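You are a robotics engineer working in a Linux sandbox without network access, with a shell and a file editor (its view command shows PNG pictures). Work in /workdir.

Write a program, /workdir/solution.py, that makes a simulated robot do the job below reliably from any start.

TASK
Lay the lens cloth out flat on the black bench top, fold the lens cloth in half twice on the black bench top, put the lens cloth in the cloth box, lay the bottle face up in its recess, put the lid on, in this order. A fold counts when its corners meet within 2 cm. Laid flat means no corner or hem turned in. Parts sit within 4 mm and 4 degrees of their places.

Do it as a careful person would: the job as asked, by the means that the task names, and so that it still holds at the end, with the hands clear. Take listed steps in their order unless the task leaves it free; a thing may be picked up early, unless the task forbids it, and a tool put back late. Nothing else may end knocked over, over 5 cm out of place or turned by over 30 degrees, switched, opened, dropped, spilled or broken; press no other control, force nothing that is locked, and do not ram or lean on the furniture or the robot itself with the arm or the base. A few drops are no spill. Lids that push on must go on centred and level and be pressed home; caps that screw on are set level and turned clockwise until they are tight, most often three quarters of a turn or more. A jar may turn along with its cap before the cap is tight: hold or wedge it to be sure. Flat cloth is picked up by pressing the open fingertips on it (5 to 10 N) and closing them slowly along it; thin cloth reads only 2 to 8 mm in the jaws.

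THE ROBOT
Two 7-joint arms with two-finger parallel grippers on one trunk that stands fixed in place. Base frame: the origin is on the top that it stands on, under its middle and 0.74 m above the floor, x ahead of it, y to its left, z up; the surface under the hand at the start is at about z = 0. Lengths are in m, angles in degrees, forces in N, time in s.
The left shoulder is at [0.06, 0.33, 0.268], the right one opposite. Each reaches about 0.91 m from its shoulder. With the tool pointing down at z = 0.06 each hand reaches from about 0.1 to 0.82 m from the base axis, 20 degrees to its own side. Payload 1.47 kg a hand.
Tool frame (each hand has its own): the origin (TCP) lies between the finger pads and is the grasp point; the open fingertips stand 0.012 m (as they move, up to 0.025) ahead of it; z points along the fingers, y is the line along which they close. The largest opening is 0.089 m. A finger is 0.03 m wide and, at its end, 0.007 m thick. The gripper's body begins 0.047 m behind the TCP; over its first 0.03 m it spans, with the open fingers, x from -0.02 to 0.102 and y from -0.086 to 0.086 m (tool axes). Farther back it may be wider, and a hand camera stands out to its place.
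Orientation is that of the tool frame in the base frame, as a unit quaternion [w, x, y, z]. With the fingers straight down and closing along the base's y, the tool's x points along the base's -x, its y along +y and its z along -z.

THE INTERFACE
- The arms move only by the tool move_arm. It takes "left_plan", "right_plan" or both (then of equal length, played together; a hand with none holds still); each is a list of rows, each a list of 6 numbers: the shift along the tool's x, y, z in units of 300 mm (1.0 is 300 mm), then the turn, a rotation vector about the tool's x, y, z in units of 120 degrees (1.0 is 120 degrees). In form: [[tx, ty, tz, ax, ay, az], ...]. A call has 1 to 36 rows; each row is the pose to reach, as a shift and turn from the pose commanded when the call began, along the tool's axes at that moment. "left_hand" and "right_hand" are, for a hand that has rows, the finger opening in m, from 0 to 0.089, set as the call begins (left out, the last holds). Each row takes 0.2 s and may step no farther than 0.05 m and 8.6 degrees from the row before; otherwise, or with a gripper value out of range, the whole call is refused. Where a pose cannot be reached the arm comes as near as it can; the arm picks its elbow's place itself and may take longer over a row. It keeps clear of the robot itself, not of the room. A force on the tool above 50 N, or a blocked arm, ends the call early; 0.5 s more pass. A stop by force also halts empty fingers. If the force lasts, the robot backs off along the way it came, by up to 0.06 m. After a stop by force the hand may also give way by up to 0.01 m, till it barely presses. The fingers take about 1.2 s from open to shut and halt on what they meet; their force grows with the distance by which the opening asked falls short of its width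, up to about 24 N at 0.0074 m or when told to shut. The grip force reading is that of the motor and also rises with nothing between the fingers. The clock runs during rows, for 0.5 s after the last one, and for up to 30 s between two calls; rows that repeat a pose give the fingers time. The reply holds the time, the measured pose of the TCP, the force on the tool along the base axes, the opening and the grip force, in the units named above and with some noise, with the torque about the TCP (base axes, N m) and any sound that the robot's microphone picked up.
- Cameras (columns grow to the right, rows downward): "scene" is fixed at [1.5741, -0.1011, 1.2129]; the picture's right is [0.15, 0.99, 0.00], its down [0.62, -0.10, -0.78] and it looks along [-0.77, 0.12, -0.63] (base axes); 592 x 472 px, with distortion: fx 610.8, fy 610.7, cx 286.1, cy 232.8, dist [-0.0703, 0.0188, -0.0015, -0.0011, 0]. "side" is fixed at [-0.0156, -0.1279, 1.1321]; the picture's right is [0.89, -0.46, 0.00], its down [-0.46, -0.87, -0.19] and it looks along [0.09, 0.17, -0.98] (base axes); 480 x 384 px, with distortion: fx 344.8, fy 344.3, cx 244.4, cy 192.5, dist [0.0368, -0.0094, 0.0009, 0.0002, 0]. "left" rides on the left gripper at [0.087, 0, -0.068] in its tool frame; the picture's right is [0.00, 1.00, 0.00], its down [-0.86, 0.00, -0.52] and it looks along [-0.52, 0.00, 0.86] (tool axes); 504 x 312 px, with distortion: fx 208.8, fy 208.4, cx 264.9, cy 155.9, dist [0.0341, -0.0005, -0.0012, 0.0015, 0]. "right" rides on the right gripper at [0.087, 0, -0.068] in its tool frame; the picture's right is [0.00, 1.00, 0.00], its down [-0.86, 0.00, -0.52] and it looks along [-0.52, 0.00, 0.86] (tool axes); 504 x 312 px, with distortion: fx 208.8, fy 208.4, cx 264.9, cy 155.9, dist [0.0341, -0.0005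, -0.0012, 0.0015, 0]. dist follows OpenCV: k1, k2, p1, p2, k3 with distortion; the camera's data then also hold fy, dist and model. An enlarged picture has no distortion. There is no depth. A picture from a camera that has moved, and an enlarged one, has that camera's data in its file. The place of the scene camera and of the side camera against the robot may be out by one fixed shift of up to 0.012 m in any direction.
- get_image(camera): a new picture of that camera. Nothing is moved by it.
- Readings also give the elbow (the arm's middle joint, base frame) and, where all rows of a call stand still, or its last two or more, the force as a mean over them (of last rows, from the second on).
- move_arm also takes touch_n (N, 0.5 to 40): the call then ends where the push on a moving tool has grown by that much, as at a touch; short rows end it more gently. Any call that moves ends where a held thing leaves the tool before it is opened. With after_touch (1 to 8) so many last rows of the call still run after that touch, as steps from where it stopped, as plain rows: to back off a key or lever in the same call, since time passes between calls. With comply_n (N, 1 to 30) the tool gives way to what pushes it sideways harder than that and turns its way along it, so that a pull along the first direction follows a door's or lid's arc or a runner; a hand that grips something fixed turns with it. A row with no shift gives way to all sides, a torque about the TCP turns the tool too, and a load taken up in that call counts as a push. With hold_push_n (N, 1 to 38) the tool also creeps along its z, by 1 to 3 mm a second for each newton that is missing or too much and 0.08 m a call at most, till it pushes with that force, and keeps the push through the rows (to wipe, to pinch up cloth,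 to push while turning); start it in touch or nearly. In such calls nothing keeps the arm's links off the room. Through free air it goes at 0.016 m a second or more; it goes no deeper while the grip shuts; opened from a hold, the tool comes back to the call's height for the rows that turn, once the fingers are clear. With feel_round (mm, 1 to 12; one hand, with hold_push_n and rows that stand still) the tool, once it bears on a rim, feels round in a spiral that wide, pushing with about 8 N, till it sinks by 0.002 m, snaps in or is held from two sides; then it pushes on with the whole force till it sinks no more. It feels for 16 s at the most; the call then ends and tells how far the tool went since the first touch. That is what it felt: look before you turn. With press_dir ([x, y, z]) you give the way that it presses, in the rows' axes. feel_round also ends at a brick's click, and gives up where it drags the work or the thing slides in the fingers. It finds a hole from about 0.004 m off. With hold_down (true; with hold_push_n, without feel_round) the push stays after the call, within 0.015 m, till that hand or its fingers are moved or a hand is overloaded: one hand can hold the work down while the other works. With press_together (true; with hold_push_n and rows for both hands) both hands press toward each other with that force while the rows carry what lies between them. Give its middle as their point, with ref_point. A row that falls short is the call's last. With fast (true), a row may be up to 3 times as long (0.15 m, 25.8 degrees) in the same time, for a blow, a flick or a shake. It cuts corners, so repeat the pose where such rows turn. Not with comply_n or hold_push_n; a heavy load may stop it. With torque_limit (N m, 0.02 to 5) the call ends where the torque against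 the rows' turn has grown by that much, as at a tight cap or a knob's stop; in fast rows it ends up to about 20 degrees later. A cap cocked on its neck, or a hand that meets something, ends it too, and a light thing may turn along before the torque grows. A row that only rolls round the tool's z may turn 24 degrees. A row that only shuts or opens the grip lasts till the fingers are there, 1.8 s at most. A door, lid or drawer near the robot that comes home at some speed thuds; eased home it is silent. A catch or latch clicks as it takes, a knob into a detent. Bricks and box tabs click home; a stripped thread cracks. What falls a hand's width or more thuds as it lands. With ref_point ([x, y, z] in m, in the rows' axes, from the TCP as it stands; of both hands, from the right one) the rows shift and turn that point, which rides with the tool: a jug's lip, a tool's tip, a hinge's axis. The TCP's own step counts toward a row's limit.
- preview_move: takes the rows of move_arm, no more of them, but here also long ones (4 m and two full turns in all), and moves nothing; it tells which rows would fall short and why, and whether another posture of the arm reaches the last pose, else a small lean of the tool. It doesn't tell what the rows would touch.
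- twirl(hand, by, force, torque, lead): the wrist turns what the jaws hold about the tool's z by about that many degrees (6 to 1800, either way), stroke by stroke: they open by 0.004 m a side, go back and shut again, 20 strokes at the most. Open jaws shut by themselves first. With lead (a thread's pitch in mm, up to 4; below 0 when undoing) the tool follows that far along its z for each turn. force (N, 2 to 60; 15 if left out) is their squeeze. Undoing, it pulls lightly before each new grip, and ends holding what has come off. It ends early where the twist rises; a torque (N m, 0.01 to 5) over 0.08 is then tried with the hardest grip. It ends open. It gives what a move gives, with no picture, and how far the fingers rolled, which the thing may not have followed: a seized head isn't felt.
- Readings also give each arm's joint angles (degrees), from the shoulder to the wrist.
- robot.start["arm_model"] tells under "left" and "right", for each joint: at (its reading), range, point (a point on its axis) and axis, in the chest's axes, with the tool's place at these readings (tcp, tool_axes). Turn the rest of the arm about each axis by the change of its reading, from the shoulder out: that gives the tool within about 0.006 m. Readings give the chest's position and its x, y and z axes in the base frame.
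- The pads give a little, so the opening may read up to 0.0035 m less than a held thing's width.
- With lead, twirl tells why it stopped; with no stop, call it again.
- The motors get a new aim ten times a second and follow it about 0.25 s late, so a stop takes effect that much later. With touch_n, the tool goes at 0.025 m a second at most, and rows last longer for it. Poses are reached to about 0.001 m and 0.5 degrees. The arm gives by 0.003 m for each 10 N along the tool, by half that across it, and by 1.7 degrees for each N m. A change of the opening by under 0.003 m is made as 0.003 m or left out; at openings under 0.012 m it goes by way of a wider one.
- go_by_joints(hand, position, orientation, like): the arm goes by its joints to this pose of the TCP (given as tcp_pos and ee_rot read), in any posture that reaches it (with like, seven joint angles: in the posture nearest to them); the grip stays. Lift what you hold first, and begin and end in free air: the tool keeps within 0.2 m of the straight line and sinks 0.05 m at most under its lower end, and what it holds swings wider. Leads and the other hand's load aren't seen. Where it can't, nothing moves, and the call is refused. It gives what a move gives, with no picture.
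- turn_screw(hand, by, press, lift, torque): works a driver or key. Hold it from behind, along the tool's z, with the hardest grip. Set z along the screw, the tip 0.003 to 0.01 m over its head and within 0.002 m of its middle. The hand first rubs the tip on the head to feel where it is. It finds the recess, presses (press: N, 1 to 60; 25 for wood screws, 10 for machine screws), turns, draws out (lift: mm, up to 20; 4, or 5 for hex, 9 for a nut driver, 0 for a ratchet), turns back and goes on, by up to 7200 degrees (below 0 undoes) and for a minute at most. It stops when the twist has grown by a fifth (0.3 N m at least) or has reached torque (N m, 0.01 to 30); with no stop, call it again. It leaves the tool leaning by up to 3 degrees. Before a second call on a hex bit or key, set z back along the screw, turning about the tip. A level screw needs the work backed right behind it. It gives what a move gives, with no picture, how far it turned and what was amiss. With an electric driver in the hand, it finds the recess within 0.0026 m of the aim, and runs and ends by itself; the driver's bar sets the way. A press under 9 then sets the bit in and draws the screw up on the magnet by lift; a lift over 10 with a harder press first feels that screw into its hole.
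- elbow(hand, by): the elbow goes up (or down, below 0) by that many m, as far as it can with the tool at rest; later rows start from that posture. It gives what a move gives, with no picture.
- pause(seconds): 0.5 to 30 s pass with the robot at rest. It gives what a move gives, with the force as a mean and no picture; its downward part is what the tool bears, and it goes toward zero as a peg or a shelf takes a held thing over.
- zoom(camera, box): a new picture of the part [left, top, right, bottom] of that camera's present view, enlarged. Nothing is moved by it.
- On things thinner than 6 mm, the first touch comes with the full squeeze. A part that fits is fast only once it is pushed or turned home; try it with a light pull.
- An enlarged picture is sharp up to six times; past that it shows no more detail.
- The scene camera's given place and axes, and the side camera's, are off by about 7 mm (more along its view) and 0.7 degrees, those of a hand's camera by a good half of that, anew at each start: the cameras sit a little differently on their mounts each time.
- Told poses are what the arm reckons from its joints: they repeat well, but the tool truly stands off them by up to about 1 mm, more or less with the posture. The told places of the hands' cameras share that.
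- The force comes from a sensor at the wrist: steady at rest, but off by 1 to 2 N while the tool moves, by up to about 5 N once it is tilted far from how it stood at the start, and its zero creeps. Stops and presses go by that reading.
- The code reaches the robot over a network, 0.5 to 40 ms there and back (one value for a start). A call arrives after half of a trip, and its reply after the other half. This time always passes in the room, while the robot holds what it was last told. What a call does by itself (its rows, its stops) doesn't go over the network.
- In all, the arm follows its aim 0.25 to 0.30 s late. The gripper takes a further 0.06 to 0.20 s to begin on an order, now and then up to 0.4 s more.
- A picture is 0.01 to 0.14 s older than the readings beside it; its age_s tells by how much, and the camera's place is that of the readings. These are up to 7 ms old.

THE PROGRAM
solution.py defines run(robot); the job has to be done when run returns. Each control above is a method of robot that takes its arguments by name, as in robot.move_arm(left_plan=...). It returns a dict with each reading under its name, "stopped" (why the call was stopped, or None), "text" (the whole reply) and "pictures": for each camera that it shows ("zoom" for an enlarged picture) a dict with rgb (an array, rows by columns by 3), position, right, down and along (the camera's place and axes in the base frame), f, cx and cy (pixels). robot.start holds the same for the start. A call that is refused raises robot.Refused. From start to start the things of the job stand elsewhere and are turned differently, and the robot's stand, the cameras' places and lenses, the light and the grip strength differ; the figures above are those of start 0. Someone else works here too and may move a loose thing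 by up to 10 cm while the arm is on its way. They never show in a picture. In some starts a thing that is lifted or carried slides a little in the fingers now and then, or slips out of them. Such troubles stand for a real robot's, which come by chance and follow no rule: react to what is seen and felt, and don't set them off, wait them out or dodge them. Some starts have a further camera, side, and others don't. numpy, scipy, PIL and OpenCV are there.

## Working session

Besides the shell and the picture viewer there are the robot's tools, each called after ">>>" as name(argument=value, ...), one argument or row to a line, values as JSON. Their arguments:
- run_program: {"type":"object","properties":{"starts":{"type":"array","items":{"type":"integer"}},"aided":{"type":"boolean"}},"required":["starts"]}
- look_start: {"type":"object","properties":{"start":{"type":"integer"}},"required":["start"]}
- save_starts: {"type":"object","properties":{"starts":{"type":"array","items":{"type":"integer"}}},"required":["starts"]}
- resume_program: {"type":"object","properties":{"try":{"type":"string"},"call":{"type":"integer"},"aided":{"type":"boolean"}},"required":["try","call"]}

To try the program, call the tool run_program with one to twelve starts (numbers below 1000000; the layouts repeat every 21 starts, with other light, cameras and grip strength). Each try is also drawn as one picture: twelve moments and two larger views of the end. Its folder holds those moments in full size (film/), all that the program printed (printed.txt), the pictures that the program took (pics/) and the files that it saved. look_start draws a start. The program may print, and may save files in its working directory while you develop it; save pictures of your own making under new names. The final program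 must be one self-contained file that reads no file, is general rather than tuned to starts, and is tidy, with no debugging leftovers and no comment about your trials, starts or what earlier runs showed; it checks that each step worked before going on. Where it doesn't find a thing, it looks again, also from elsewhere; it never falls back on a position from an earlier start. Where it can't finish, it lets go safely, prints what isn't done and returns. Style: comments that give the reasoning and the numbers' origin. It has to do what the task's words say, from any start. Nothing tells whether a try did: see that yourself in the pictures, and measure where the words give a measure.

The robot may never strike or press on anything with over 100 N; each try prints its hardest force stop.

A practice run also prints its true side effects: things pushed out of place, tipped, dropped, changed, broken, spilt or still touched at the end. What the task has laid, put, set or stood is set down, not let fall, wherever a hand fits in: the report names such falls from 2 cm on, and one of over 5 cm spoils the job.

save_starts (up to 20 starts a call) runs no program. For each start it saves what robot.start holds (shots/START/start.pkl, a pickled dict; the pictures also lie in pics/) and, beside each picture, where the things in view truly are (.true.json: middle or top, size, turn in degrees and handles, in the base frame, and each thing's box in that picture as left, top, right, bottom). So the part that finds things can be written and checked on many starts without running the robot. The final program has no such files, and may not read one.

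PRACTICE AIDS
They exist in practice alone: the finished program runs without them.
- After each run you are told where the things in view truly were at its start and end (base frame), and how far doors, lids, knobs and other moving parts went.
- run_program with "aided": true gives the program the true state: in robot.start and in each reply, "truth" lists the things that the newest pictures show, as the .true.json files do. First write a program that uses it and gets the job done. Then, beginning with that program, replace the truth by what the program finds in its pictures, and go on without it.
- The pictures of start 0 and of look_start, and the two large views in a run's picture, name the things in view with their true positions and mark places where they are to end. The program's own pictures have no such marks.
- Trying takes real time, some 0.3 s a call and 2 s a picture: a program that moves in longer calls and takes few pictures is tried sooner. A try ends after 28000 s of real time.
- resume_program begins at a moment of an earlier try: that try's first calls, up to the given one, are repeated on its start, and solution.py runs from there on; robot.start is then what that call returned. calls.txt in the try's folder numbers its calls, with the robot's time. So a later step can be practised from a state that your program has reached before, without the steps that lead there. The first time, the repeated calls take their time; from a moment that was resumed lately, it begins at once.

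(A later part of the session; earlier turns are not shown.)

```bash
cd /workdir && wc -l src/*.py dev/*.py && cat mk.sh && cat src/10_geometry.py src/20_arm.py
```

```text
   118 src/10_geometry.py
   386 src/20_arm.py
   315 src/30_sight.py
    77 src/40_cloth.py
   215 src/50_rigid.py
   508 src/60_job.py
   193 src/70_fold.py
    14 src/80_run.py
    55 dev/base0.py
   113 dev/base1.py
   151 dev/base2.py
    18 dev/c1.py
    18 dev/c2.py
    27 dev/c3.py
    26 dev/c4.py
    29 dev/c5.py
    57 dev/common.py
    11 dev/crop.py
    86 dev/devlog.py
     6 dev/ed.py
    61 dev/exp.py
    57 dev/exp2.py
    12 dev/exp3.py
    18 dev/exp4.py
     6 dev/exp5.py
    22 dev/exp6.py
    29 dev/f1.py
   111 dev/f2.py
    11 dev/f3.py
    11 dev/f4.py
    55 dev/fake.py
    17 dev/full.py
    29 dev/g1.py
    22 dev/k2.py
    43 dev/kin.py
    13 dev/lib6.py
    21 dev/lib7.py
    24 dev/lib8.py
    82 dev/lib9.py
    16 dev/mont.py
    17 dev/off.py
   153 dev/old_fold.py
     6 dev/r1.py
    12 dev/r2.py
    16 dev/r3.py
     9 dev/t1.py
    16 dev/t10.py
    14 dev/t11.py
     9 dev/t12.py
     2 dev/t13.py
    14 dev/t14.py
    20 dev/t15.py
    12 dev/t16.py
    15 dev/t17.py
    15 dev/t18.py
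    14 dev/t19.py
    12 dev/t2.py
     8 dev/t20.py
    10 dev/t21.py
    15 dev/t22.py
     8 dev/t23.py
    11 dev/t24.py
    16 dev/t25.py
    12 dev/t26.py
    17 dev/t27.py
    14 dev/t28.py
    11 dev/t29.py
     9 dev/t3.py
    10 dev/t30.py
    14 dev/t31.py
    11 dev/t32.py
    21 dev/t33.py
    18 dev/t34.py
    10 dev/t35.py
    13 dev/t36.py
    18 dev/t37.py
    10 dev/t38.py
    15 dev/t4.py
    12 dev/t5.py
    12 dev/t6.py
     4 dev/t7.py
    15 dev/t8.py
     9 dev/t9.py
    52 dev/vis0.py
  3814 total
#!/bin/bash
cat src/*.py > solution.py
[ -n "$1" ] && cat dev/devlog.py $1 >> solution.py
if [ -n "$2" ]; then python3 - >> solution.py <<P
import pickle,numpy as np
e,c,t=pickle.load(open('runs/$2/err.pkl','rb'))
f=lambda d:{k:np.array(v).tolist() for k,v in d.items()}
print('STATE=',(f(e),f(c),[np.array(x).tolist() for x in t]))
P
fi
python3 -c "import ast;ast.parse(open('solution.py').read())"
import copy
from collections import namedtuple
from contextlib import contextmanager
from itertools import islice, permutations, product

import cv2
import numpy as np
from scipy.ndimage import gaussian_filter1d, minimum_filter1d
from scipy.optimize import least_squares
from scipy.spatial.transform import Rotation as Rot

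HANDS = ("left", "right")
SIDE = {"left": 1, "right": -1}
TIPS_DOWN = 0.026  # how far the ends of the shut fingers stand ahead of the TCP


class Trouble(Exception):
    """A step did not go as meant; the caller looks again and starts it anew."""


class Slip(Trouble):
    """A held thing has left the fingers."""


# ----------------------------------------------------------------- geometry
def unit(v):
    v = np.asarray(v, float)
    return v / max(np.linalg.norm(v), 1e-12)


def dist(a, b):
    return float(np.linalg.norm(np.subtract(a, b)))


def towards(deg):
    return np.array([np.cos(np.radians(deg)), np.sin(np.radians(deg))])


def bearing(v):
    return float(np.degrees(np.arctan2(v[1], v[0])))


def wrap(deg, period=360):
    return (deg + period / 2) % period - period / 2


def left_of(v):
    return np.array([-v[1], v[0]])


def other(hand):
    return "left" if hand == "right" else "right"


def pose(xy, z, yaw=0.0, lean=(0.0, 0.0)):
    """A hand pose [x, y, z, yaw, lean x, lean y]. The fingers point down, the camera
    (tool +x) stands out towards yaw, and the wrist leans by |lean| degrees along lean.
    Unlike quaternions these numbers can be blended without crossing the wrist's stop."""
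    return np.array([xy[0], xy[1], z, yaw, lean[0], lean[1]], float)


def tilts(leans):
    """The rotation that makes an upright hand lean so; for one lean or an array of them."""
    return Rot.from_rotvec(leans @ np.array([[0, 1, 0], [-1, 0, 0]]), degrees=True)


def rotation(q):
    return tilts(q[4:]) * Rot.from_euler("xz", [180, q[3]], degrees=True)


def pose_of(position, rot):
    up = -rot.apply([0, 0, 1])
    lean = unit(up[:2]) * np.degrees(np.arctan2(np.hypot(up[0], up[1]), up[2]))
    upright = tilts(-lean) * rot
    return np.r_[position, bearing(upright.apply([1, 0, 0])), lean]


def tip_pose(xy, z, yaw, lean=(0.0, 0.0)):
    """The pose that puts the ends of the shut fingers there."""
    q = pose(xy, z, yaw, lean)
    q[:3] -= rotation(q).apply([0, 0, TIPS_DOWN])
    return q


def raised(q, z):
    return np.r_[q[:2], z, q[3:]]


def shifted(q, by):
    return np.r_[q[:2] + by, q[2:]]


def moved(q, old, new):
    """The pose q, taken along with a thing from one frame (x, y, yaw) to another."""
    turn = new[2] - old[2]
    spin = np.c_[towards(turn), towards(turn + 90)]
    return np.r_[new[:2] + spin @ (q[:2] - old[:2]), q[2], q[3] + turn, spin @ q[4:]]


def outside(points, frame, length, width, rounding=0.0):
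    """How far points lie outside a rectangle with that frame (x, y, yaw); below 0 inside."""
    local = np.abs((points - frame[:2]) @ np.c_[towards(frame[2]), towards(frame[2] + 90)])
    over = local - np.array([length, width]) / 2 + rounding
    return np.linalg.norm(np.maximum(over, 0), axis=1) + np.minimum(over.max(axis=1), 0) - rounding


def corners_of(frame, length, width):
    along, across = towards(frame[2]) * length / 2, towards(frame[2] + 90) * width / 2
    return frame[:2] + np.array([along + across, -along + across, -along - across, along - across])


def apart(frame, size, other_frame, other_size):
    """How far the edge of one rectangle stays outside another."""
    ring = corners_of(frame, *size[:2])
    edge = np.vstack([np.linspace(ring[i - 1], ring[i], 15) for i in range(4)])
    return outside(edge, other_frame, *other_size[:2]).min()


# --------------------------------------------------------------------- arms
# The wall stands right behind the bench, whose back edge is at x = -0.18; the robot's
# pole stands on the origin.
WALL_X = -0.17
BENCH_FRONT = 0.515
POLE_RADIUS = 0.04
ARM_GAP = 0.012
# The hand as balls (x, y, z, radius in the tool frame): fingers, linkage, body, wrist, camera.
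HAND_BALLS = np.array([[0, 0, 0, .03], [0, .04, -.055, .035], [0, -.04, -.055, .035],
                       [0, 0, -.10, .058], [0, 0, -.17, .048], [0, 0, -.247, .052],
                       [.087, 0, -.068, .028]])
CAMERA = np.array([0.087, 0, -0.068])  # the hand camera in the tool frame, and its right, down, along
CAMERA_AXES = np.array([[0, 1, 0], [-0.857, 0, -0.516], [-0.516, 0, 0.857]])
# How far the upper arm may lean back, in degrees. The first that clears the wall is used.
BACK_LIMITS = (28, 20, 40, 12, 4)
LEANS = np.array([(x, y) for x in range(-42, 43, 3) for y in range(-42, 43, 3) if np.hypot(x, y) <= 42], float)
PARK = {h: pose((0.42, 0.45 * SIDE[h]), 0.26) for h in HANDS}


def touch_height(q, opening):
    """The TCP's height at which the lowest corner of a fingertip meets the bench."""
    corners = [[x, y * (opening / 2 + 0.005), 0.026] for x in (-0.012, 0.012) for y in (-1, 1)]
    return -rotation(q).apply(corners)[:, 2].min()


def gap_between(a, b):
    """The least gap between two sets of balls."""
    return (np.linalg.norm(a[:, None, :3] - b[None, :, :3], axis=2) - a[:, None, 3] - b[None, :, 3]).min()


class Arm:
    """One arm's kinematics. The controller keeps the arms neither off the wall nor safely
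    off each other, so every move is played through on this model first."""

    def __init__(self, hand, model, chest):
        self.hand = hand
        self.at = np.array(model["at"])
        self.limits = np.array(model["range"])
        self.points = np.array(model["point"]) + chest
        self.axes = np.array([unit(a) for a in model["axis"]])
        self.tcp = np.array(model["tcp"]) + chest
        self.tool = np.array(model["tool_axes"]).T
        self.shoulder = self.points[0]
        self.upper = dist(self.points[3], self.points[1])
        self.fore = dist(self.points[4], self.points[3])
        self.hand_length = (self.tcp - self.points[5]) @ self.tool[:, 2]
        self.wrist_offset = dist(self.tcp - self.hand_length * self.tool[:, 2], self.points[5])
        # the elbow joint sits beside the upper arm's axis, by this angle
        self.elbow_skew = np.degrees(np.arctan2(dist(self.points[3], self.points[2]),
                                                dist(self.points[2], self.points[1])))

    def forward(self, joints):
        turns = Rot.from_rotvec(self.axes * np.radians(joints - self.at)[:, None]).as_matrix()
        rot, shift, points, axes = np.eye(3), np.zeros(3), [], []
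        for point, axis, turn in zip(self.points, self.axes, turns):
            points.append(rot @ point + shift)
            axes.append(rot @ axis)
            shift = shift + rot @ (point - turn @ point)
            rot = rot @ turn
        return rot @ self.tcp + shift, rot @ self.tool, np.array(points), np.array(axes)

    def follow(self, joints, q):
        """The joints after a short step to q: the controller takes the least joint motion."""
        goal = rotation(q).as_matrix()
        for _ in range(3):
            tcp, rot, points, axes = self.forward(joints)
            miss = np.r_[q[:3] - tcp, Rot.from_matrix(goal @ rot.T).as_rotvec()]
            jac = np.vstack([np.cross(axes, tcp - points).T, axes.T])
            joints = joints + np.degrees(jac.T @ np.linalg.solve(jac @ jac.T + 1e-5 * np.eye(6), miss))
        return joints

    def posture(self, q):
        """The joints for q with the elbow up and the wrist unwound."""
        joints = np.array([-SIDE[self.hand] * self.heading(q), -10, 0, 115, 0, 70, 0])
        tcp, rot = self.forward(joints)[:2]
        start, goal = pose_of(tcp, Rot.from_matrix(rot)), np.r_[q[:3], self.yaw_near(q, q[3]), q[4:]]
        start[3] = self.yaw_near(start, start[3])
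        for t in np.linspace(0.2, 1, 5):
            joints = self.follow(joints, start + (goal - start) * t)
        return joints

    def balls(self, joints):
        """Column, upper arm, elbow housings, forearm and hand, as balls."""
        tcp, rot, points, axes = self.forward(joints)
        top, elbow, wrist = points[2], points[3], points[4]
        arm = ([np.r_[self.shoulder - [0, 0, z], .07] for z in (0, .08, .16, .24)]
               + [np.r_[self.shoulder + (top - self.shoulder) * t, .06] for t in (.33, .67, 1)]
               + [np.r_[elbow + side * axes[3], .055] for side in (-.06, .06)]
               + [np.r_[elbow + (wrist - elbow) * t, .06] for t in (.2, .4, .6, .8, 1)])
        return np.vstack([arm, np.c_[tcp + HAND_BALLS[:, :3] @ rot.T, HAND_BALLS[:, 3]]])

    def room(self, joints):
        """The arm's gap to the wall and the pole, the hand's to the arm's own column, and the
        wrist's and the camera's to the bench."""
        balls = self.balls(joints)
        gaps = np.minimum(balls[:, 0] - WALL_X, np.hypot(balls[:, 0], balls[:, 1]) - POLE_RADIUS) - balls[:, 3]
        above = np.hypot(np.maximum(balls[-3:, 0] - BENCH_FRONT, 0), np.maximum(balls[-3:, 2], 0)) - balls[-3:, 3]
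        return min(gaps.min(), gap_between(balls[:4], balls[-len(HAND_BALLS):]), above.min())

    def heading(self, xy):
        return bearing(np.asarray(xy)[:2] - self.shoulder[:2])

    def radius(self, xy):
        return dist(np.asarray(xy)[:2], self.shoulder[:2])

    def yaw_near(self, xy, yaw, period=360):
        """The wrist is at mid-range with the camera pointing away from the shoulder."""
        return self.heading(xy) + wrap(yaw - self.heading(xy), period)

    def strain(self, tcp, leans, back_limit=BACK_LIMITS[0]):
        """How far the arm is from an easy posture with each of these leans (0: easy): it must
        be neither stretched, nor folded shut (the elbow's stop is at a span of 0.134), nor
        lean far back, unless it faces sideways, where the wall is not behind it."""
        up = tilts(leans).apply([0, 0, 1])
        flange = tcp + self.hand_length * up - self.shoulder
        out = flange * [1, 1, 0]
        across = out - np.sum(up * out, axis=1)[:, None] * up
        wrist = flange - self.wrist_offset * across / np.linalg.norm(across, axis=1)[:, None]
        span = np.linalg.norm(wrist, axis=1)
        ahead = np.sum(wrist * out, axis=1) / np.linalg.norm(out, axis=1)
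        opening = np.arccos(np.clip((self.upper ** 2 + span ** 2 - self.fore ** 2) / (2 * self.upper * span), -1, 1))
        back = np.degrees(np.arctan2(wrist[:, 2], ahead) + opening) - 90 + self.elbow_skew
        back -= 0.5 * np.maximum(np.abs(np.degrees(np.arctan2(out[:, 1], out[:, 0]))) - 40, 0)
        return (np.maximum(span - (self.upper + self.fore - 0.022), 0) + np.maximum(0.146 - span, 0)
                + np.maximum(back - back_limit, 0) * 0.005)

    def eased(self, q, back_limit=BACK_LIMITS[0]):
        """q with the least further lean, to or from the shoulder, that makes it an easy pose."""
        extra = np.array(sorted(np.arange(-50, 50.5, 0.5), key=abs))
        leans = q[4:] + extra[:, None] * towards(self.heading(q))
        return np.r_[q[:4], leans[np.argmin(self.strain(q[:3], leans, back_limit))]]


class Arms:
    """Checked motion of both arms."""

    def __init__(self, robot):
        self.robot = robot
        self.now = robot.start
        chest = np.array(robot.start["chest position"])
        self.arm = {h: Arm(h, robot.start["arm_model"][h], chest) for h in HANDS}
        self.things = {}  # {thing: frame} of what the hands must keep clear of
        self.rehearsing = False

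    def can(self, action, *args):
        """Whether all moves of that action are free. It is played on the model alone."""
        before = self.now, self.rehearsing
        self.rehearsing = True
        try:
            action(*args)
            return True
        except Trouble:
            return False
        finally:
            self.now, self.rehearsing = before

    @contextmanager
    def working_on(self, *things):
        """Lets the hands come close to these things."""
        frames = {thing: self.things.pop(thing) for thing in things}
        try:
            yield frames
        finally:
            self.things.update(frames)

    def _imagine(self, joints):
        self.now = dict(self.now)
        for h, angles in joints.items():
            tcp, rot = self.arm[h].forward(angles)[:2]
            self.now.update({h + "_tcp_pos": tcp, h + "_joint angles": angles,
                             h + "_ee_rot": np.roll(Rot.from_matrix(rot).as_quat(), 1)})

    def frame(self, hand):
        w, x, y, z = self.now[hand + "_ee_rot"]
        return np.array(self.now[hand + "_tcp_pos"]), Rot.from_quat([x, y, z, w])

    def at(self, hand):
        q = pose_of(*self.frame(hand))
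        q[3] = self.arm[hand].yaw_near(q, q[3])
        return q

    def joints(self, hand):
        return np.array(self.now[hand + "_joint angles"], float)

    def opening(self, hand):
        return self.now[hand + "_gripper_width"]

    def _rows(self, ways, step, turn, back_limit):
        """Poses, one per row, along the straight ways of one or both hands, in step."""
        fine = {h: [self.at(h)] for h in ways}
        for leg in zip(*ways.values()):
            goals = {h: np.r_[q[:3], self.arm[h].yaw_near(q, q[3]), q[4:]] for h, q in zip(ways, leg)}
            starts = {h: fine[h][-1] for h in ways}
            count = max(max(dist(goals[h][:3], starts[h][:3]) / step, dist(goals[h][3:], starts[h][3:]) / turn)
                        for h in ways)
            count = max(1, int(np.ceil(count)))
            for h in ways:
                fine[h] += [starts[h] + (goals[h] - starts[h]) * (i + 1) / count for i in range(count)]
        if back_limit is None:
            return {h: fine[h][1:] for h in ways}
        fine = {h: fine[h][:1] + [self.arm[h].eased(q, back_limit) for q in fine[h][1:]] for h in ways}
        rows = {h: [] for h in ways}
        for i in range(1, len(next(iter(fine.values())))):
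            parts = max(1, int(np.ceil(max(dist(fine[h][i][3:], fine[h][i - 1][3:]) for h in ways) / turn - 1e-6)))
            for h in ways:
                rows[h] += [fine[h][i - 1] + (fine[h][i] - fine[h][i - 1]) * (k + 1) / parts for k in range(parts)]
        return rows

    def gap(self, joints):
        """The gap between the arms with these joints; an arm that is not named stays as it is."""
        return gap_between(*(self.arm[h].balls(joints[h] if h in joints else self.joints(h)) for h in HANDS))

    def room(self, hand, joints):
        """The arm's gap to all that stands about."""
        balls = self.arm[hand].balls(joints)[-len(HAND_BALLS):]
        gaps = [np.hypot(np.maximum(outside(balls[:, :2], frame, *thing.size[:2]), 0),
                         np.maximum(balls[:, 2] - thing.size[2], 0)) - balls[:, 3] for thing, frame in self.things.items()]
        return np.r_[(self.arm[hand].room(joints), *gaps)].min()

    def _objection(self, course):
        """What speaks against this course ({hand: joints} for each moment), or None. A move out
        of a tight place is fine as long as it makes nothing worse."""
        slack = 0 if self.rehearsing else 1  # a rehearsal is stricter, since the arms follow the model only roughly
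        least_gap = min(ARM_GAP + 0.004 * (1 - slack), self.gap({}) - 0.002)
        least_room = {h: min(0.004 * (1 - slack), self.room(h, self.joints(h)) - 0.003) for h in HANDS}
        for joints in course:
            for h, angles in joints.items():
                arm = self.arm[h]
                if (angles < arm.limits[:, 0] - 3 * slack).any() or (angles > arm.limits[:, 1] + 3 * slack).any():
                    return f"the {h} arm cannot reach that way"
                if self.room(h, angles) < least_room[h]:
                    return f"the {h} arm has no room that way"
            if self.gap(joints) < least_gap:
                return "the arms would meet"
        return None

    def _course(self, rows):
        joints = {h: self.joints(h) for h in rows}
        for row in zip(*rows.values()):
            joints = {h: self.arm[h].follow(joints[h], q) for h, q in zip(rows, row)}
            yield joints

    def _play(self, rows, options):
        plans = {}
        for h in rows:
            origin, rot = self.frame(h)
            plans[h + "_plan"] = [[*(rot.inv().apply(q[:3] - origin) / 0.3),
                                   *((rot.inv() * rotation(q)).as_rotvec(degrees=True) / 120)] for q in rows[h]]
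        self.now = self.robot.move_arm(**plans, **options)
        stopped = self.now["stopped"]
        if stopped and "held thing" in stopped:
            raise Slip(stopped)
        if stopped and "as much as was asked" not in stopped:
            raise Trouble(stopped)
        if not stopped and "out of reach" in self.now["text"]:
            for h in rows:
                if dist(self.at(h)[:3], rows[h][-1][:3]) > 0.008:
                    raise Trouble(f"the {h} hand fell short of its goal")
        return bool(stopped)

    def move(self, ways, grip=None, step=0.045, fast=False, exact=False, rest=0, **options):
        """Moves the hands through their waypoints ({hand: pose or list of poses}).
        exact: no lean is added to spare the arm. rest: so many further rows stand still at the
        end. Returns whether a touch that was asked for ended the move."""
        ways = {h: np.atleast_2d(way) for h, way in ways.items()}
        # a row may step 0.05 m and 8.6 degrees, a fast row three times that
        step, turn = (0.10, 20) if fast else (step, 7.5)
        for back_limit in (None,) if exact else BACK_LIMITS:
            rows = self._rows(ways, step, turn, back_limit)
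            course = list(self._course(rows))
            objection = self._objection(course)
            if objection is None:
                break
        else:
            raise Trouble(objection)
        if self.rehearsing:
            self._imagine(course[-1])
            return False
        rows = {h: r + r[-1:] * rest for h, r in rows.items()}
        if fast:
            options["fast"] = True
        if grip is not None:
            options.update({h + "_hand": grip for h in ways})
        for first in range(0, len(next(iter(rows.values()))), 36):
            if self._play({h: r[first:first + 36] for h, r in rows.items()}, options):
                return True
        return False

    def grip(self, hands, opening, **options):
        self.move({h: self.at(h) for h in hands}, grip=opening, exact=True, **options)

    def rise(self, hands, z, **options):
        if any(self.at(h)[2] < z - 0.003 for h in hands):
            self.move({h: raised(self.at(h), max(z, self.at(h)[2])) for h in hands}, **options)

    def hop(self, hand, q):
        """Takes a free hand to q by its joints. That swings it round its shoulder, and undoes the
        drift of elbow and wrist that straight moves bring. If the direct way is barred, it goes by
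        way of a pose farther out."""
        self.rise([hand], 0.10, fast=True)
        arm, goal = self.arm[hand], self.arm[hand].posture(q)
        detours = [pose(arm.shoulder[:2] + 0.36 * towards(heading), z, heading)
                   for heading in sorted((-65, -35, 0, 35, 65), key=lambda h: abs(h - arm.heading(q))) for z in (0.16, 0.3)]
        objection, refusals = None, 0
        for way in [[]] + [[detour] for detour in detours]:
            stops = [self.joints(hand)] + [arm.posture(via) for via in way] + [goal]
            course = np.vstack([np.linspace(a, b, 2 + int(np.abs(b - a).max() / 8))[1:] for a, b in zip(stops, stops[1:])])
            if min(arm.forward(joints)[0][2] for joints in course) < min(q[2], 0.10) - 0.015:
                continue
            objection = self._objection({hand: joints} for joints in course)
            if objection is None:
                objection = self._by_joints(hand, way + [q], stops[1:])
                if objection is None:
                    return
                refusals += 1
                if refusals == 2:
                    break
        raise Trouble(objection or f"the {hand} hand would sweep the bench")

    def _by_joints(self, hand, way, postures):
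        """Returns the controller's objection, if it has one."""
        if self.rehearsing:
            return self._imagine({hand: postures[-1]})
        for q, joints in zip(way, postures):
            x, y, z, w = rotation(q).as_quat()
            try:
                self.now = self.robot.go_by_joints(hand=hand, position=list(q[:3]), orientation=[w, x, y, z], like=list(joints))
            except self.robot.Refused as refusal:
                return str(refusal)
            if self.now["stopped"]:
                raise Trouble(self.now["stopped"])
        return None

    def elbow_up(self, hand):
        """Where the upper arm has drifted back towards the wall, brings it upright with the hand at rest."""
        _, tilt, twist = self.joints(hand)[:3]
        if tilt > -20 or abs(twist) < 10:
            return
        if abs(twist) > 80:
            raise Trouble(f"the {hand} elbow would go round the wrong way")
        if self.rehearsing:
            self._imagine({hand: self.arm[hand].posture(self.at(hand))})
        else:
            self.now = self.robot.elbow(hand=hand, by=0.1)

    def park(self, *hands):
        for hand in hands:
            if dist(self.at(hand)[:3], PARK[hand][:3]) > 0.02:
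                self.hop(hand, PARK[hand])

    def suits(self, hand, q):
        """Whether that pose is easy for the arm and leaves it room."""
        arm = self.arm[hand]
        if arm.strain(q[:3], q[None, 4:])[0] > 0 or abs(wrap(q[3] - arm.heading(q))) > 150:
            return False
        joints = arm.posture(q)
        return self.room(hand, joints) > 0.008 and self.gap({hand: joints}) > ARM_GAP + 0.008

    def _cheapest(self, hand, poses, costs):
        easy = np.flatnonzero(self.arm[hand].strain(poses[:, :3], poses[:, 4:]) == 0)
        for i in easy[np.argsort(costs[easy])][:300]:
            if self.suits(hand, poses[i]):
                return poses[i]
        raise Trouble(f"the {hand} hand has no room at {np.round(poses[:, :2].mean(axis=0), 2)}")

    def grasp_pose(self, hand, xy, yaw):
        """A pose with the fingertips on the bench at xy. If the hand has to lean, it does so mainly
        about the line of closing, so that both fingertips stay at one height."""
        poses = np.array([tip_pose(xy, -0.003, self.arm[hand].yaw_near(xy, yaw), lean) for lean in LEANS])
        return self._cheapest(hand, poses, np.hypot(LEANS @ towards(yaw), 4 * LEANS @ towards(yaw + 90)))

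    def view_pose(self, hand, xy, height, yaws):
        """A pose whose camera, at that height, looks steeply down at xy. The fingers fill the
        picture's lower part, so xy is put 9 degrees above its middle: 22 off the tool's axis."""
        poses, costs = [], []
        leans = LEANS[(LEANS % 6 == 0).all(axis=1)]
        for rank, yaw in enumerate(yaws):
            rots = tilts(leans) * rotation(pose(xy, 0, yaw))
            rays = rots.apply([-np.sin(np.radians(22)), 0, np.cos(np.radians(22))])
            tcps = np.r_[xy, 0] + rays * height / rays[:, 2:] - rots.apply(CAMERA)
            slant = np.degrees(np.arccos(-rays[:, 2]))
            poses.append(np.c_[tcps, np.full(len(leans), yaw), leans][slant < 55])
            costs.append((slant + 0.7 * np.linalg.norm(leans, axis=1) + 4 * rank)[slant < 55])
        return self._cheapest(hand, np.vstack(poses), np.concatenate(costs))
```

```bash
cd /workdir && cat src/30_sight.py src/40_cloth.py
```

```text
# -------------------------------------------------------------------- sight
# The colour tests compare channels with each other, so they hold in any light.
def is_yellow(r, g, b):
    return (np.minimum(r, g) - b > 0.3 * np.maximum(r, g) + 6) & (g > 0.68 * r) & (g < 1.25 * r)


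def is_blue(r, g, b):
    return (b - r > 0.24 * b + 5) & (b > 1.02 * g) & (g > r)


def is_green(r, g, b):
    return (g - r > 0.14 * g + 6) & (g > 1.03 * b)


class View:
    """An undistorted picture and the place it was taken from."""

    def __init__(self, picture, cast=1.0):
        self.rgb = cv2.GaussianBlur((picture["rgb"] / cast).astype(np.float32), (0, 0), 0.8)
        self.position = np.array(picture["position"])
        self.axes = np.array([picture["right"], picture["down"], picture["along"]])
        self.f, self.middle = picture["f"], np.array([picture["cx"], picture["cy"]])
        # where a thing's outline is not its own: along the frame, and at the fingers
        self.blind = np.ones(self.rgb.shape[:2], np.uint8)
        self.blind[3:-3, 3:-3] = 0

    def remounted(self, error):
        """This view with the camera shifted and turned (m, rad, along its own axes)."""
        view = copy.copy(self)
        view.position = self.position + error[:3] @ self.axes
        view.axes = Rot.from_rotvec(error[3:]).as_matrix().T @ self.axes
        return view

    def pixels(self, points):
        rays = (np.asarray(points) - self.position) @ self.axes.T
        return self.middle + self.f * rays[..., :2] / np.maximum(rays[..., 2:], 1e-3)

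    def on_plane(self, pixels, z):
        rays = np.c_[(pixels - self.middle) / self.f, np.ones(len(pixels))] @ self.axes
        return self.position[:2] + rays[:, :2] * (z - self.position[2]) / np.minimum(rays[:, 2:], -0.05)

    def colours(self, pixels):
        pixels = pixels.astype(np.float32)
        return cv2.remap(self.rgb, pixels[..., 0], pixels[..., 1], cv2.INTER_LINEAR, borderMode=cv2.BORDER_REPLICATE)

    def sample(self, frame, along, across, z):
        """The colours, as (r, g, b), on a grid of points given in a thing's frame."""
        u, v = np.meshgrid(along, across, indexing="ij")
        xy = frame[:2] + u[..., None] * towards(frame[2]) + v[..., None] * towards(frame[2] + 90)
        return np.moveaxis(self.colours(self.pixels(np.dstack([xy, np.full(u.shape, z)]))), 2, 0)

    def patches(self, colour, z, least):
        """The patches of that colour with at least that area at the height z, largest first, as
        (area, outline in pixels, which of these pixels are truly the patch's edge)."""
        mask = colour(*np.moveaxis(self.rgb, 2, 0)).astype(np.uint8)
        found = []
        for contour in cv2.findContours(mask, cv2.RETR_EXTERNAL, cv2.CHAIN_APPROX_NONE)[0]:
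            edge = contour[:, 0]
            area = cv2.contourArea(self.on_plane(edge, z).astype(np.float32))
            if area >= least and len(edge) >= 12:
                found.append((area, self._sharpened(edge), self.blind[edge[:, 1], edge[:, 0]] == 0))
        return sorted(found, key=lambda patch: -patch[0])

    def _sharpened(self, edge):
        """Moves each pixel of an outline across it, to where the colour changes fastest."""
        normals = (np.roll(edge, -3, axis=0) - np.roll(edge, 3, axis=0))[:, ::-1] * [1, -1]
        normals = normals / np.maximum(np.linalg.norm(normals, axis=1, keepdims=True), 1)
        steps = np.arange(-3, 3.1, 0.5)
        profiles = self.colours(edge[:, None] + steps[:, None] * normals[:, None])
        weights = np.sum(np.diff(profiles, axis=1) ** 2, axis=2) ** 2 + 1e-6
        return edge + normals * (weights @ (steps[1:] - 0.25) / weights.sum(axis=1))[:, None]


Sight = namedtuple("Sight", "frame lift edge")
FEW_PIXELS = 70  # across a patch that is too small to be measured


class Thing:
    """A rigid thing. It is found by a coloured part that is an upright rectangular block.
    A frame is (x, y, yaw), with yaw along the length."""
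    name = colour = length = width = bottom = top = None
    size = None      # length, width and height of the whole thing
    rounding = 0.0
    seat = (0.0, 0, 0.0)
    close_up = 0.35  # the camera's height for a measurement

    def misses(self, view, edge, frame, lift=0.0):
        """By how much the rays through these edge pixels miss the block's outline."""
        return np.min([outside(view.on_plane(edge, z + lift), frame, self.length, self.width, self.rounding)
                       for z in np.linspace(self.bottom, self.top, 3)], axis=0)

    def _fit(self, view, edge, lift):
        """Fits x, y, yaw and lift; the lift shows in how large the block looks, if it fills enough pixels."""
        held = 0.04 if np.ptp(edge, axis=0).max() > FEW_PIXELS else 2.0
        middle, _, yaw = cv2.minAreaRect(view.on_plane(edge, self.top + lift).astype(np.float32))
        bounds = [-np.inf] * 3 + [-0.025], [np.inf] * 3 + [0.085]
        fits = []
        for turn in (0, 90):
            x = np.r_[middle, yaw + turn, lift]
            for scale in (0.05 * self.width, 0.015 * self.width):
                fit = least_squares(lambda x: np.r_[self.misses(view, edge, x[:3], x[3]), held * (x[3] - lift)], x,
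                                    loss="cauchy", f_scale=scale, x_scale=[0.001, 0.001, 0.5, 0.002], bounds=bounds)
                x = fit.x
            fits.append(fit)
        return min(fits, key=lambda f: f.cost)

    def spot(self, view, lift=0.0):
        """A sight of the thing, or None if the view does not show it. It is expected to stand
        that much above the bench."""
        full = self.length * self.width
        for area, edge, true in view.patches(self.colour, self.top + lift, 0.35 * full):
            # a block's outline is convex: dents in it come from glare, or from things in front
            hull = cv2.convexHull(edge.astype(np.float32))
            true = true & [cv2.pointPolygonTest(hull, tuple(pixel), True) < 3 for pixel in edge]
            if area < 2 * full and true.mean() > 0.3:
                edge = edge[true][::1 + true.sum() // 300]
                fit = self._fit(view, edge, lift)
                if np.mean(np.abs(fit.fun) < 0.04 * self.width + 0.002) > 0.65:
                    frame = self.recognise(view, fit.x[:3], fit.x[3])
                    if frame is not None:
                        return Sight(frame, fit.x[3], edge)
        return None

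    def glimpse(self, view):
        """Where in a wide view the thing may be, as (frame, lift). A patch of its colour that is too
        small to be told is worth a closer look as well."""
        seen = self.spot(view)
        if seen is not None:
            return seen[:2]
        full = self.length * self.width
        for area, edge, _ in view.patches(self.colour, self.top, 0.25 * full):
            middle = view.on_plane(edge, self.top).mean(axis=0)
            if area < 2.5 * full and np.ptp(edge, axis=0).max() < FEW_PIXELS and WALL_X < middle[0] < BENCH_FRONT:
                return np.r_[middle, 0], 0.0
        return None, 0.0

    def recognise(self, view, block, lift):
        """The thing's frame, given its block's, or None if that block is something else."""
        raise NotImplementedError


# The kit's sizes are as measured on it.
class Box(Thing):
    """Its yaw points from the bottle's end, which holds dark foam, to the cloth's end."""
    name, colour = "box", staticmethod(is_blue)
    length, width, bottom, top, rounding = 0.28, 0.21, 0.0, 0.05, 0.005
    size = (0.28, 0.21, 0.05)

    def recognise(self, view, block, lift):
        for frame in (block, block + [0, 0, 180]):
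            r, g, b = view.sample(frame, np.linspace(-0.11, -0.08, 5), [-0.08, -0.07, 0.07, 0.08], 0.02)
            if np.mean(~is_blue(r, g, b) & ~is_yellow(r, g, b)) > 0.5:
                return np.r_[frame[:2], wrap(frame[2])]
        return None


class Lid(Thing):
    """A plate on a low lip, with a dark knob in its middle."""
    name, colour = "lid", staticmethod(is_blue)
    length, width, bottom, top = 0.284, 0.214, 0.008, 0.012
    size = (0.284, 0.214, 0.012)
    # It is held by the knob: that is so thick, the fingertips stay so high, and the hand may be so turned.
    thickness, tips_at, turns = 0.034, 0.015, (0, 90, 180, 270)
    # Its seat: so far along the box, so turned against it, and so high (the box's height less the lip).
    seat = (0.0, 0, 0.042)
    seated_within = 0.002  # with one side of its lip on the box's rim it stands 4 mm high
    spare_in_box = 0.02

    def recognise(self, view, block, lift):
        knob = is_blue(*view.sample(block, [-0.004, 0.004], [-0.004, 0.004], 0.034 + lift))
        plate = is_blue(*view.sample(block, [-0.1, -0.08, 0.08, 0.1], [-0.07, 0.07], self.top + lift))
        return block if knob.mean() < 0.5 and plate.mean() > 0.7 else None


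class Bottle(Thing):
    """Found by its green label. Its yaw points to the cap."""
    name, colour = "bottle", staticmethod(is_green)
    length, width, bottom, top = 0.050, 0.022, 0.028, 0.028
    size = (0.108, 0.034, 0.028)
    thickness, tips_at, turns = 0.034, 0.008, (0, 180)
    seat = (-0.100, 90, 0.004)
    seated_within = 0.004  # with one end on the foam it stands 7 mm high
    spare_in_box = 0.007   # the box's walls leave the fingers no more
    close_up = 0.24
    label_offset = 0.016  # from the label's middle to the bottle's

    def recognise(self, view, block, lift):
        z = self.top + lift
        rim = view.sample(block, [-0.031, 0.031], [-0.006, 0.006], z)
        if np.median(rim[0]) < 1.3 * view.sample(block, [-0.022, 0.022], [-0.009, 0.009], z)[0].mean():
            return None  # no white body round it

        def cap_ahead(frame):
            # The label reads towards the cap, and its lower line is the longer one. Also the
            # cap is darker than the bench.
            ends = np.r_[np.linspace(-0.02, -0.013, 8), np.linspace(0.013, 0.02, 8)]
            line = view.sample(frame, ends, np.linspace(-0.006, -0.002, 5), z)[0].mean()
            cap = view.sample(frame, np.linspace(0.048, 0.064, 5), np.linspace(-0.008, 0.008, 5), 0.02 + lift).mean()
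            return np.log(line + 1) - 0.3 * np.log(cap + 1)

        frame = max((block, block + [0, 0, 180]), key=cap_ahead)
        return np.r_[frame[:2] + self.label_offset * towards(frame[2]), wrap(frame[2])]


BOX, LID, BOTTLE = Box(), Lid(), Bottle()
COMPARTMENT = 0.038  # how far along the box the middle of the cloth's compartment lies
# Where the hands look when they search; each view shows some 0.3 m round its place.
SEARCH = {"left": [(0.3, 0.36), (0.3, 0.05), (0.25, 0.58), (0.15, 0.1)],
          "right": [(0.3, -0.36), (0.17, -0.13), (0.17, -0.54), (0.35, 0.0)]}


class Eyes:
    """Takes pictures with the hands' cameras and corrects for how these truly sit."""

    def __init__(self, arms):
        self.arms = arms
        self.lens = {h: arms.robot.get_image(camera=h)["pictures"][h] for h in HANDS}
        self.cast = {h: self._cast(self.lens[h]["rgb"]) for h in HANDS}
        self.error = {h: np.zeros(6) for h in HANDS}

    @staticmethod
    def _cast(rgb):
        """The camera's colour cast, from the bench top, which is the commonest dark grey."""
        pixels = rgb.reshape(-1, 3).astype(float)
        light = pixels.max(axis=1)
        grey = np.median(pixels[(light > 35) & (light < 130) & (np.ptp(pixels, axis=1) < 0.25 * light)], axis=0)
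        return grey / grey.mean() * [1.015, 1, 0.985]  # the bench itself is slightly bluish

    def snap(self, hand, point=None, radius=None):
        """A picture, enlarged to the ball of that radius round the point if one is given."""
        lens = self.lens[hand]
        size = np.array(lens["rgb"].shape[1::-1])
        tcp, rot = self.arms.frame(hand)
        box = np.r_[0, 0, size]
        if point is not None:
            ray = CAMERA_AXES @ (rot.inv().apply(point - tcp) - CAMERA)
            middle = np.clip([lens["cx"], lens["cy"]] + lens["f"] * ray[:2] / ray[2], 0, size)
            half = max(lens["f"] * radius / ray[2], 20)
            box = np.r_[np.maximum(middle - half, 0), np.minimum(middle + half, size)]
        picture = self.arms.robot.zoom(camera=hand, box=[int(v) for v in box])["pictures"]["zoom"]
        view = View(picture, self.cast[hand]).remounted(self.error[hand])
        gap = self.arms.opening(hand) / 2
        tip = 0.028 - 0.28 * gap  # the fingers draw back as they open
        for side in (-1, 1):
            corners = [[x, side * (gap + y), z] for x in (-0.019, 0.019)
                       for y, z in ((-0.004, tip), (0.012, tip), (-0.004, -0.04), (0.04, -0.04))]
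            hull = cv2.convexHull(view.pixels(tcp + rot.apply(corners)).astype(np.int32))
            cv2.fillConvexPoly(view.blind, hull, 1)
        return view

    def look(self, hand, xy, height, radius, *yaws):
        """Brings the hand's camera over xy, with one of these yaws if any are given, and takes a picture."""
        arms = self.arms
        yaws = yaws or arms.arm[hand].heading(xy) + np.array([0, -45, 45, -90, 90])

        def approach(higher):
            q = arms.view_pose(hand, xy, height + higher, yaws)
            if dist(arms.at(hand), q) > 0.01:
                arms.hop(hand, q)

        approach(next((higher for higher in (0, 0.07, 0.14, 0.21) if arms.can(approach, higher)), 0))
        if arms.opening(hand) < 0.085:
            arms.grip([hand], 0.089)
        return None if arms.rehearsing else self.snap(hand, np.r_[xy, 0], radius)

    def find(self, hand, thing, guess=None, lift=0.0):
        """A sight of the thing from close by. Where it is not at the guess, the hand looks over
        its part of the bench from several places."""
        for place in [None] + SEARCH[hand]:
            try:
                if place is not None:
                    guess, lift = thing.glimpse(self.look(hand, np.array(place), 0.42, 0.3))
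                for _ in range(3 if guess is not None else 0):
                    # Turned sideways the hand can look straight down, so that the box does not show under its lid.
                    yaws = self.arms.arm[hand].heading(guess) + np.array([-90, 90]) if lift > 0.03 else []
                    seen = thing.spot(self.look(hand, guess[:2], thing.close_up + lift, 0.55 * thing.length + 0.06, *yaws), lift)
                    if seen is None:
                        break
                    if dist(seen.frame[:2], guess[:2]) < 0.03:
                        return seen
                    guess, lift = seen[:2]
            except Trouble as trouble:
                print(f"looking for the {thing.name}: {trouble}")
        raise Trouble(f"the {thing.name} is not to be seen")

    def calibrate(self, hand, thing, frame):
        """Each camera sits some 4 mm and half a degree off its told place. A thing of known size,
        seen from three sides, shows by how much: only the true mount makes the views agree."""
        heading = np.clip(self.arms.arm[hand].heading(frame), -30, 30)
        self.error[hand] = np.zeros(6)
        sights = []
        for turn, height in ((-75, 0.35), (0, 0.30), (75, 0.35)):
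            view = self.look(hand, frame[:2], height, 0.21, heading + turn)
            seen = thing.spot(view)
            if seen is None:
                raise Trouble(f"the {thing.name} was not seen from all sides")
            sights.append((view, seen.edge))

        def misses(x):
            return np.concatenate([thing.misses(view.remounted(x[:6]), edge, x[6:]) for view, edge in sights])

        def costs(x, scale):
            # stray pixels saturate; all edges together count as 30 readings good to 0.5 mm
            edges = scale * np.arctan(misses(x) / scale)
            return np.r_[edges / 0.0005 * np.sqrt(30 / len(edges)), x[:3] / [0.004, 0.004, 0.008], x[3:6] / np.radians(0.4)]

        x = np.r_[np.zeros(6), frame]
        for scale in (0.015, 0.004, 0.001):
            x = least_squares(costs, x, args=(scale,), x_scale=[.001] * 3 + [.003] * 3 + [.001, .001, .5]).x
        if np.mean(np.abs(misses(x)) < 0.002) < 0.8:
            raise Trouble(f"the views of the {thing.name} disagree")
        self.error[hand] = x[:6]
        return x[6:]


# -------------------------------------------------------------------- cloth
CLOTH = 0.315  # the length of a hem


class Outline:
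    """The cloth's outline on the bench, anticlockwise, with a point for each millimetre.
    Folds inside it hardly show, so all judgements go by the outline alone."""

    def __init__(self, view, z=0.002):
        patches = view.patches(is_yellow, z, 0.0006)
        if not patches:
            raise Trouble("the cloth is not in view")
        self.area, edge, true = patches[0]
        self.eye = view.position
        ring = view.on_plane(edge, z)
        if cv2.contourArea(ring.astype(np.float32), True) < 0:
            ring, true = ring[::-1], true[::-1]
        ring = gaussian_filter1d(ring, 1, axis=0, mode="wrap")
        way = np.r_[0, np.cumsum(np.linalg.norm(np.roll(ring, -1, axis=0) - ring, axis=1))][:-1]
        marks = np.arange(0, way[-1], 0.001)
        self.points = np.c_[np.interp(marks, way, ring[:, 0]), np.interp(marks, way, ring[:, 1])]
        self.true = np.interp(marks, way, true) > 0.5
        self.middle = (self.points.min(axis=0) + self.points.max(axis=0)) / 2
        self.share = self.area / CLOTH ** 2

    def bends(self, reach=25):
        """For each point the inner angle and its bisector, judged over so many mm to each side."""
        back, on = (np.roll(self.points, k, axis=0) - self.points for k in (reach, -reach))
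        onward = np.degrees(np.arctan2(on[:, 1], on[:, 0]))
        angles = (np.degrees(np.arctan2(back[:, 1], back[:, 0])) - onward) % 360
        return angles, wrap(onward + angles / 2)

    def tip(self, index):
        angles, inward = self.bends()
        return Tip(self.points[index], inward[index], angles[index])

    def nearest(self, xy):
        return self.points[np.argmin(np.linalg.norm(self.points - xy, axis=1))]

    def farthest(self, direction, near):
        """The tip that reaches farthest that way within 4 cm of near; on a plain edge, the nearest point."""
        away = np.linalg.norm(self.points - near, axis=1)
        return self.tip(int(np.argmax(self.points @ towards(direction) - 0.25 * away - (away > 0.04) - ~self.true)))

    def tips(self, widest=135):
        """The outline's tips, in order."""
        angles = self.bends()[0]
        sharpest = minimum_filter1d(angles, 61, mode="wrap")
        return [self.tip(i) for i in np.flatnonzero((angles == sharpest) & (angles < widest) & self.true)]

    def fit(self, length, width):
        """How well the outline fits a piece of about that size. Old creases shorten the cloth and skew it
        a little, so each of the four sides is fitted by itself, starting from the best rectangle."""
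        middle, (a, b), yaw = cv2.minAreaRect(self.points.astype(np.float32))
        on_bench = self.true & (self.points[:, 0] < BENCH_FRONT - 0.004)
        if (~on_bench).sum() > 100:  # a part hangs over the edge
            middle = (self.points[:, 0].min() + width / 2, middle[1])
        edge = self.points[on_bench if on_bench.sum() > 100 else slice(None)][::3]
        frame = least_squares(lambda f: outside(edge, f, length, width), np.r_[middle, yaw + 90 * (a < b)],
                              loss="soft_l1", f_scale=0.003, x_scale=[.001, .001, .5]).x
        rectangle = corners_of(frame, length, width)

        def misses(corners):
            return np.max([(a - edge) @ left_of(unit(b - a)) for a, b in zip(corners, np.roll(corners, -1, axis=0))], axis=0)

        corners = least_squares(lambda x: np.r_[misses(x.reshape(4, 2)), 0.3 * (x - rectangle.ravel())], rectangle.ravel(),
                                loss="cauchy", f_scale=0.002, x_scale=0.001).x.reshape(4, 2)
        sides = np.linalg.norm(corners - np.roll(corners, -1, axis=0), axis=1)
        return Fit(frame, corners, np.abs(misses(corners)).max(), np.array([dist(self.nearest(c), c) for c in corners]),
                   sides - [length, width, length, width])


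Tip = namedtuple("Tip", "xy inward angle")
# stray: how far the outline leaves the sides; gaps: how far it stays from each corner; excess: by how much each side is too long
Fit = namedtuple("Fit", "frame corners stray gaps excess")
```

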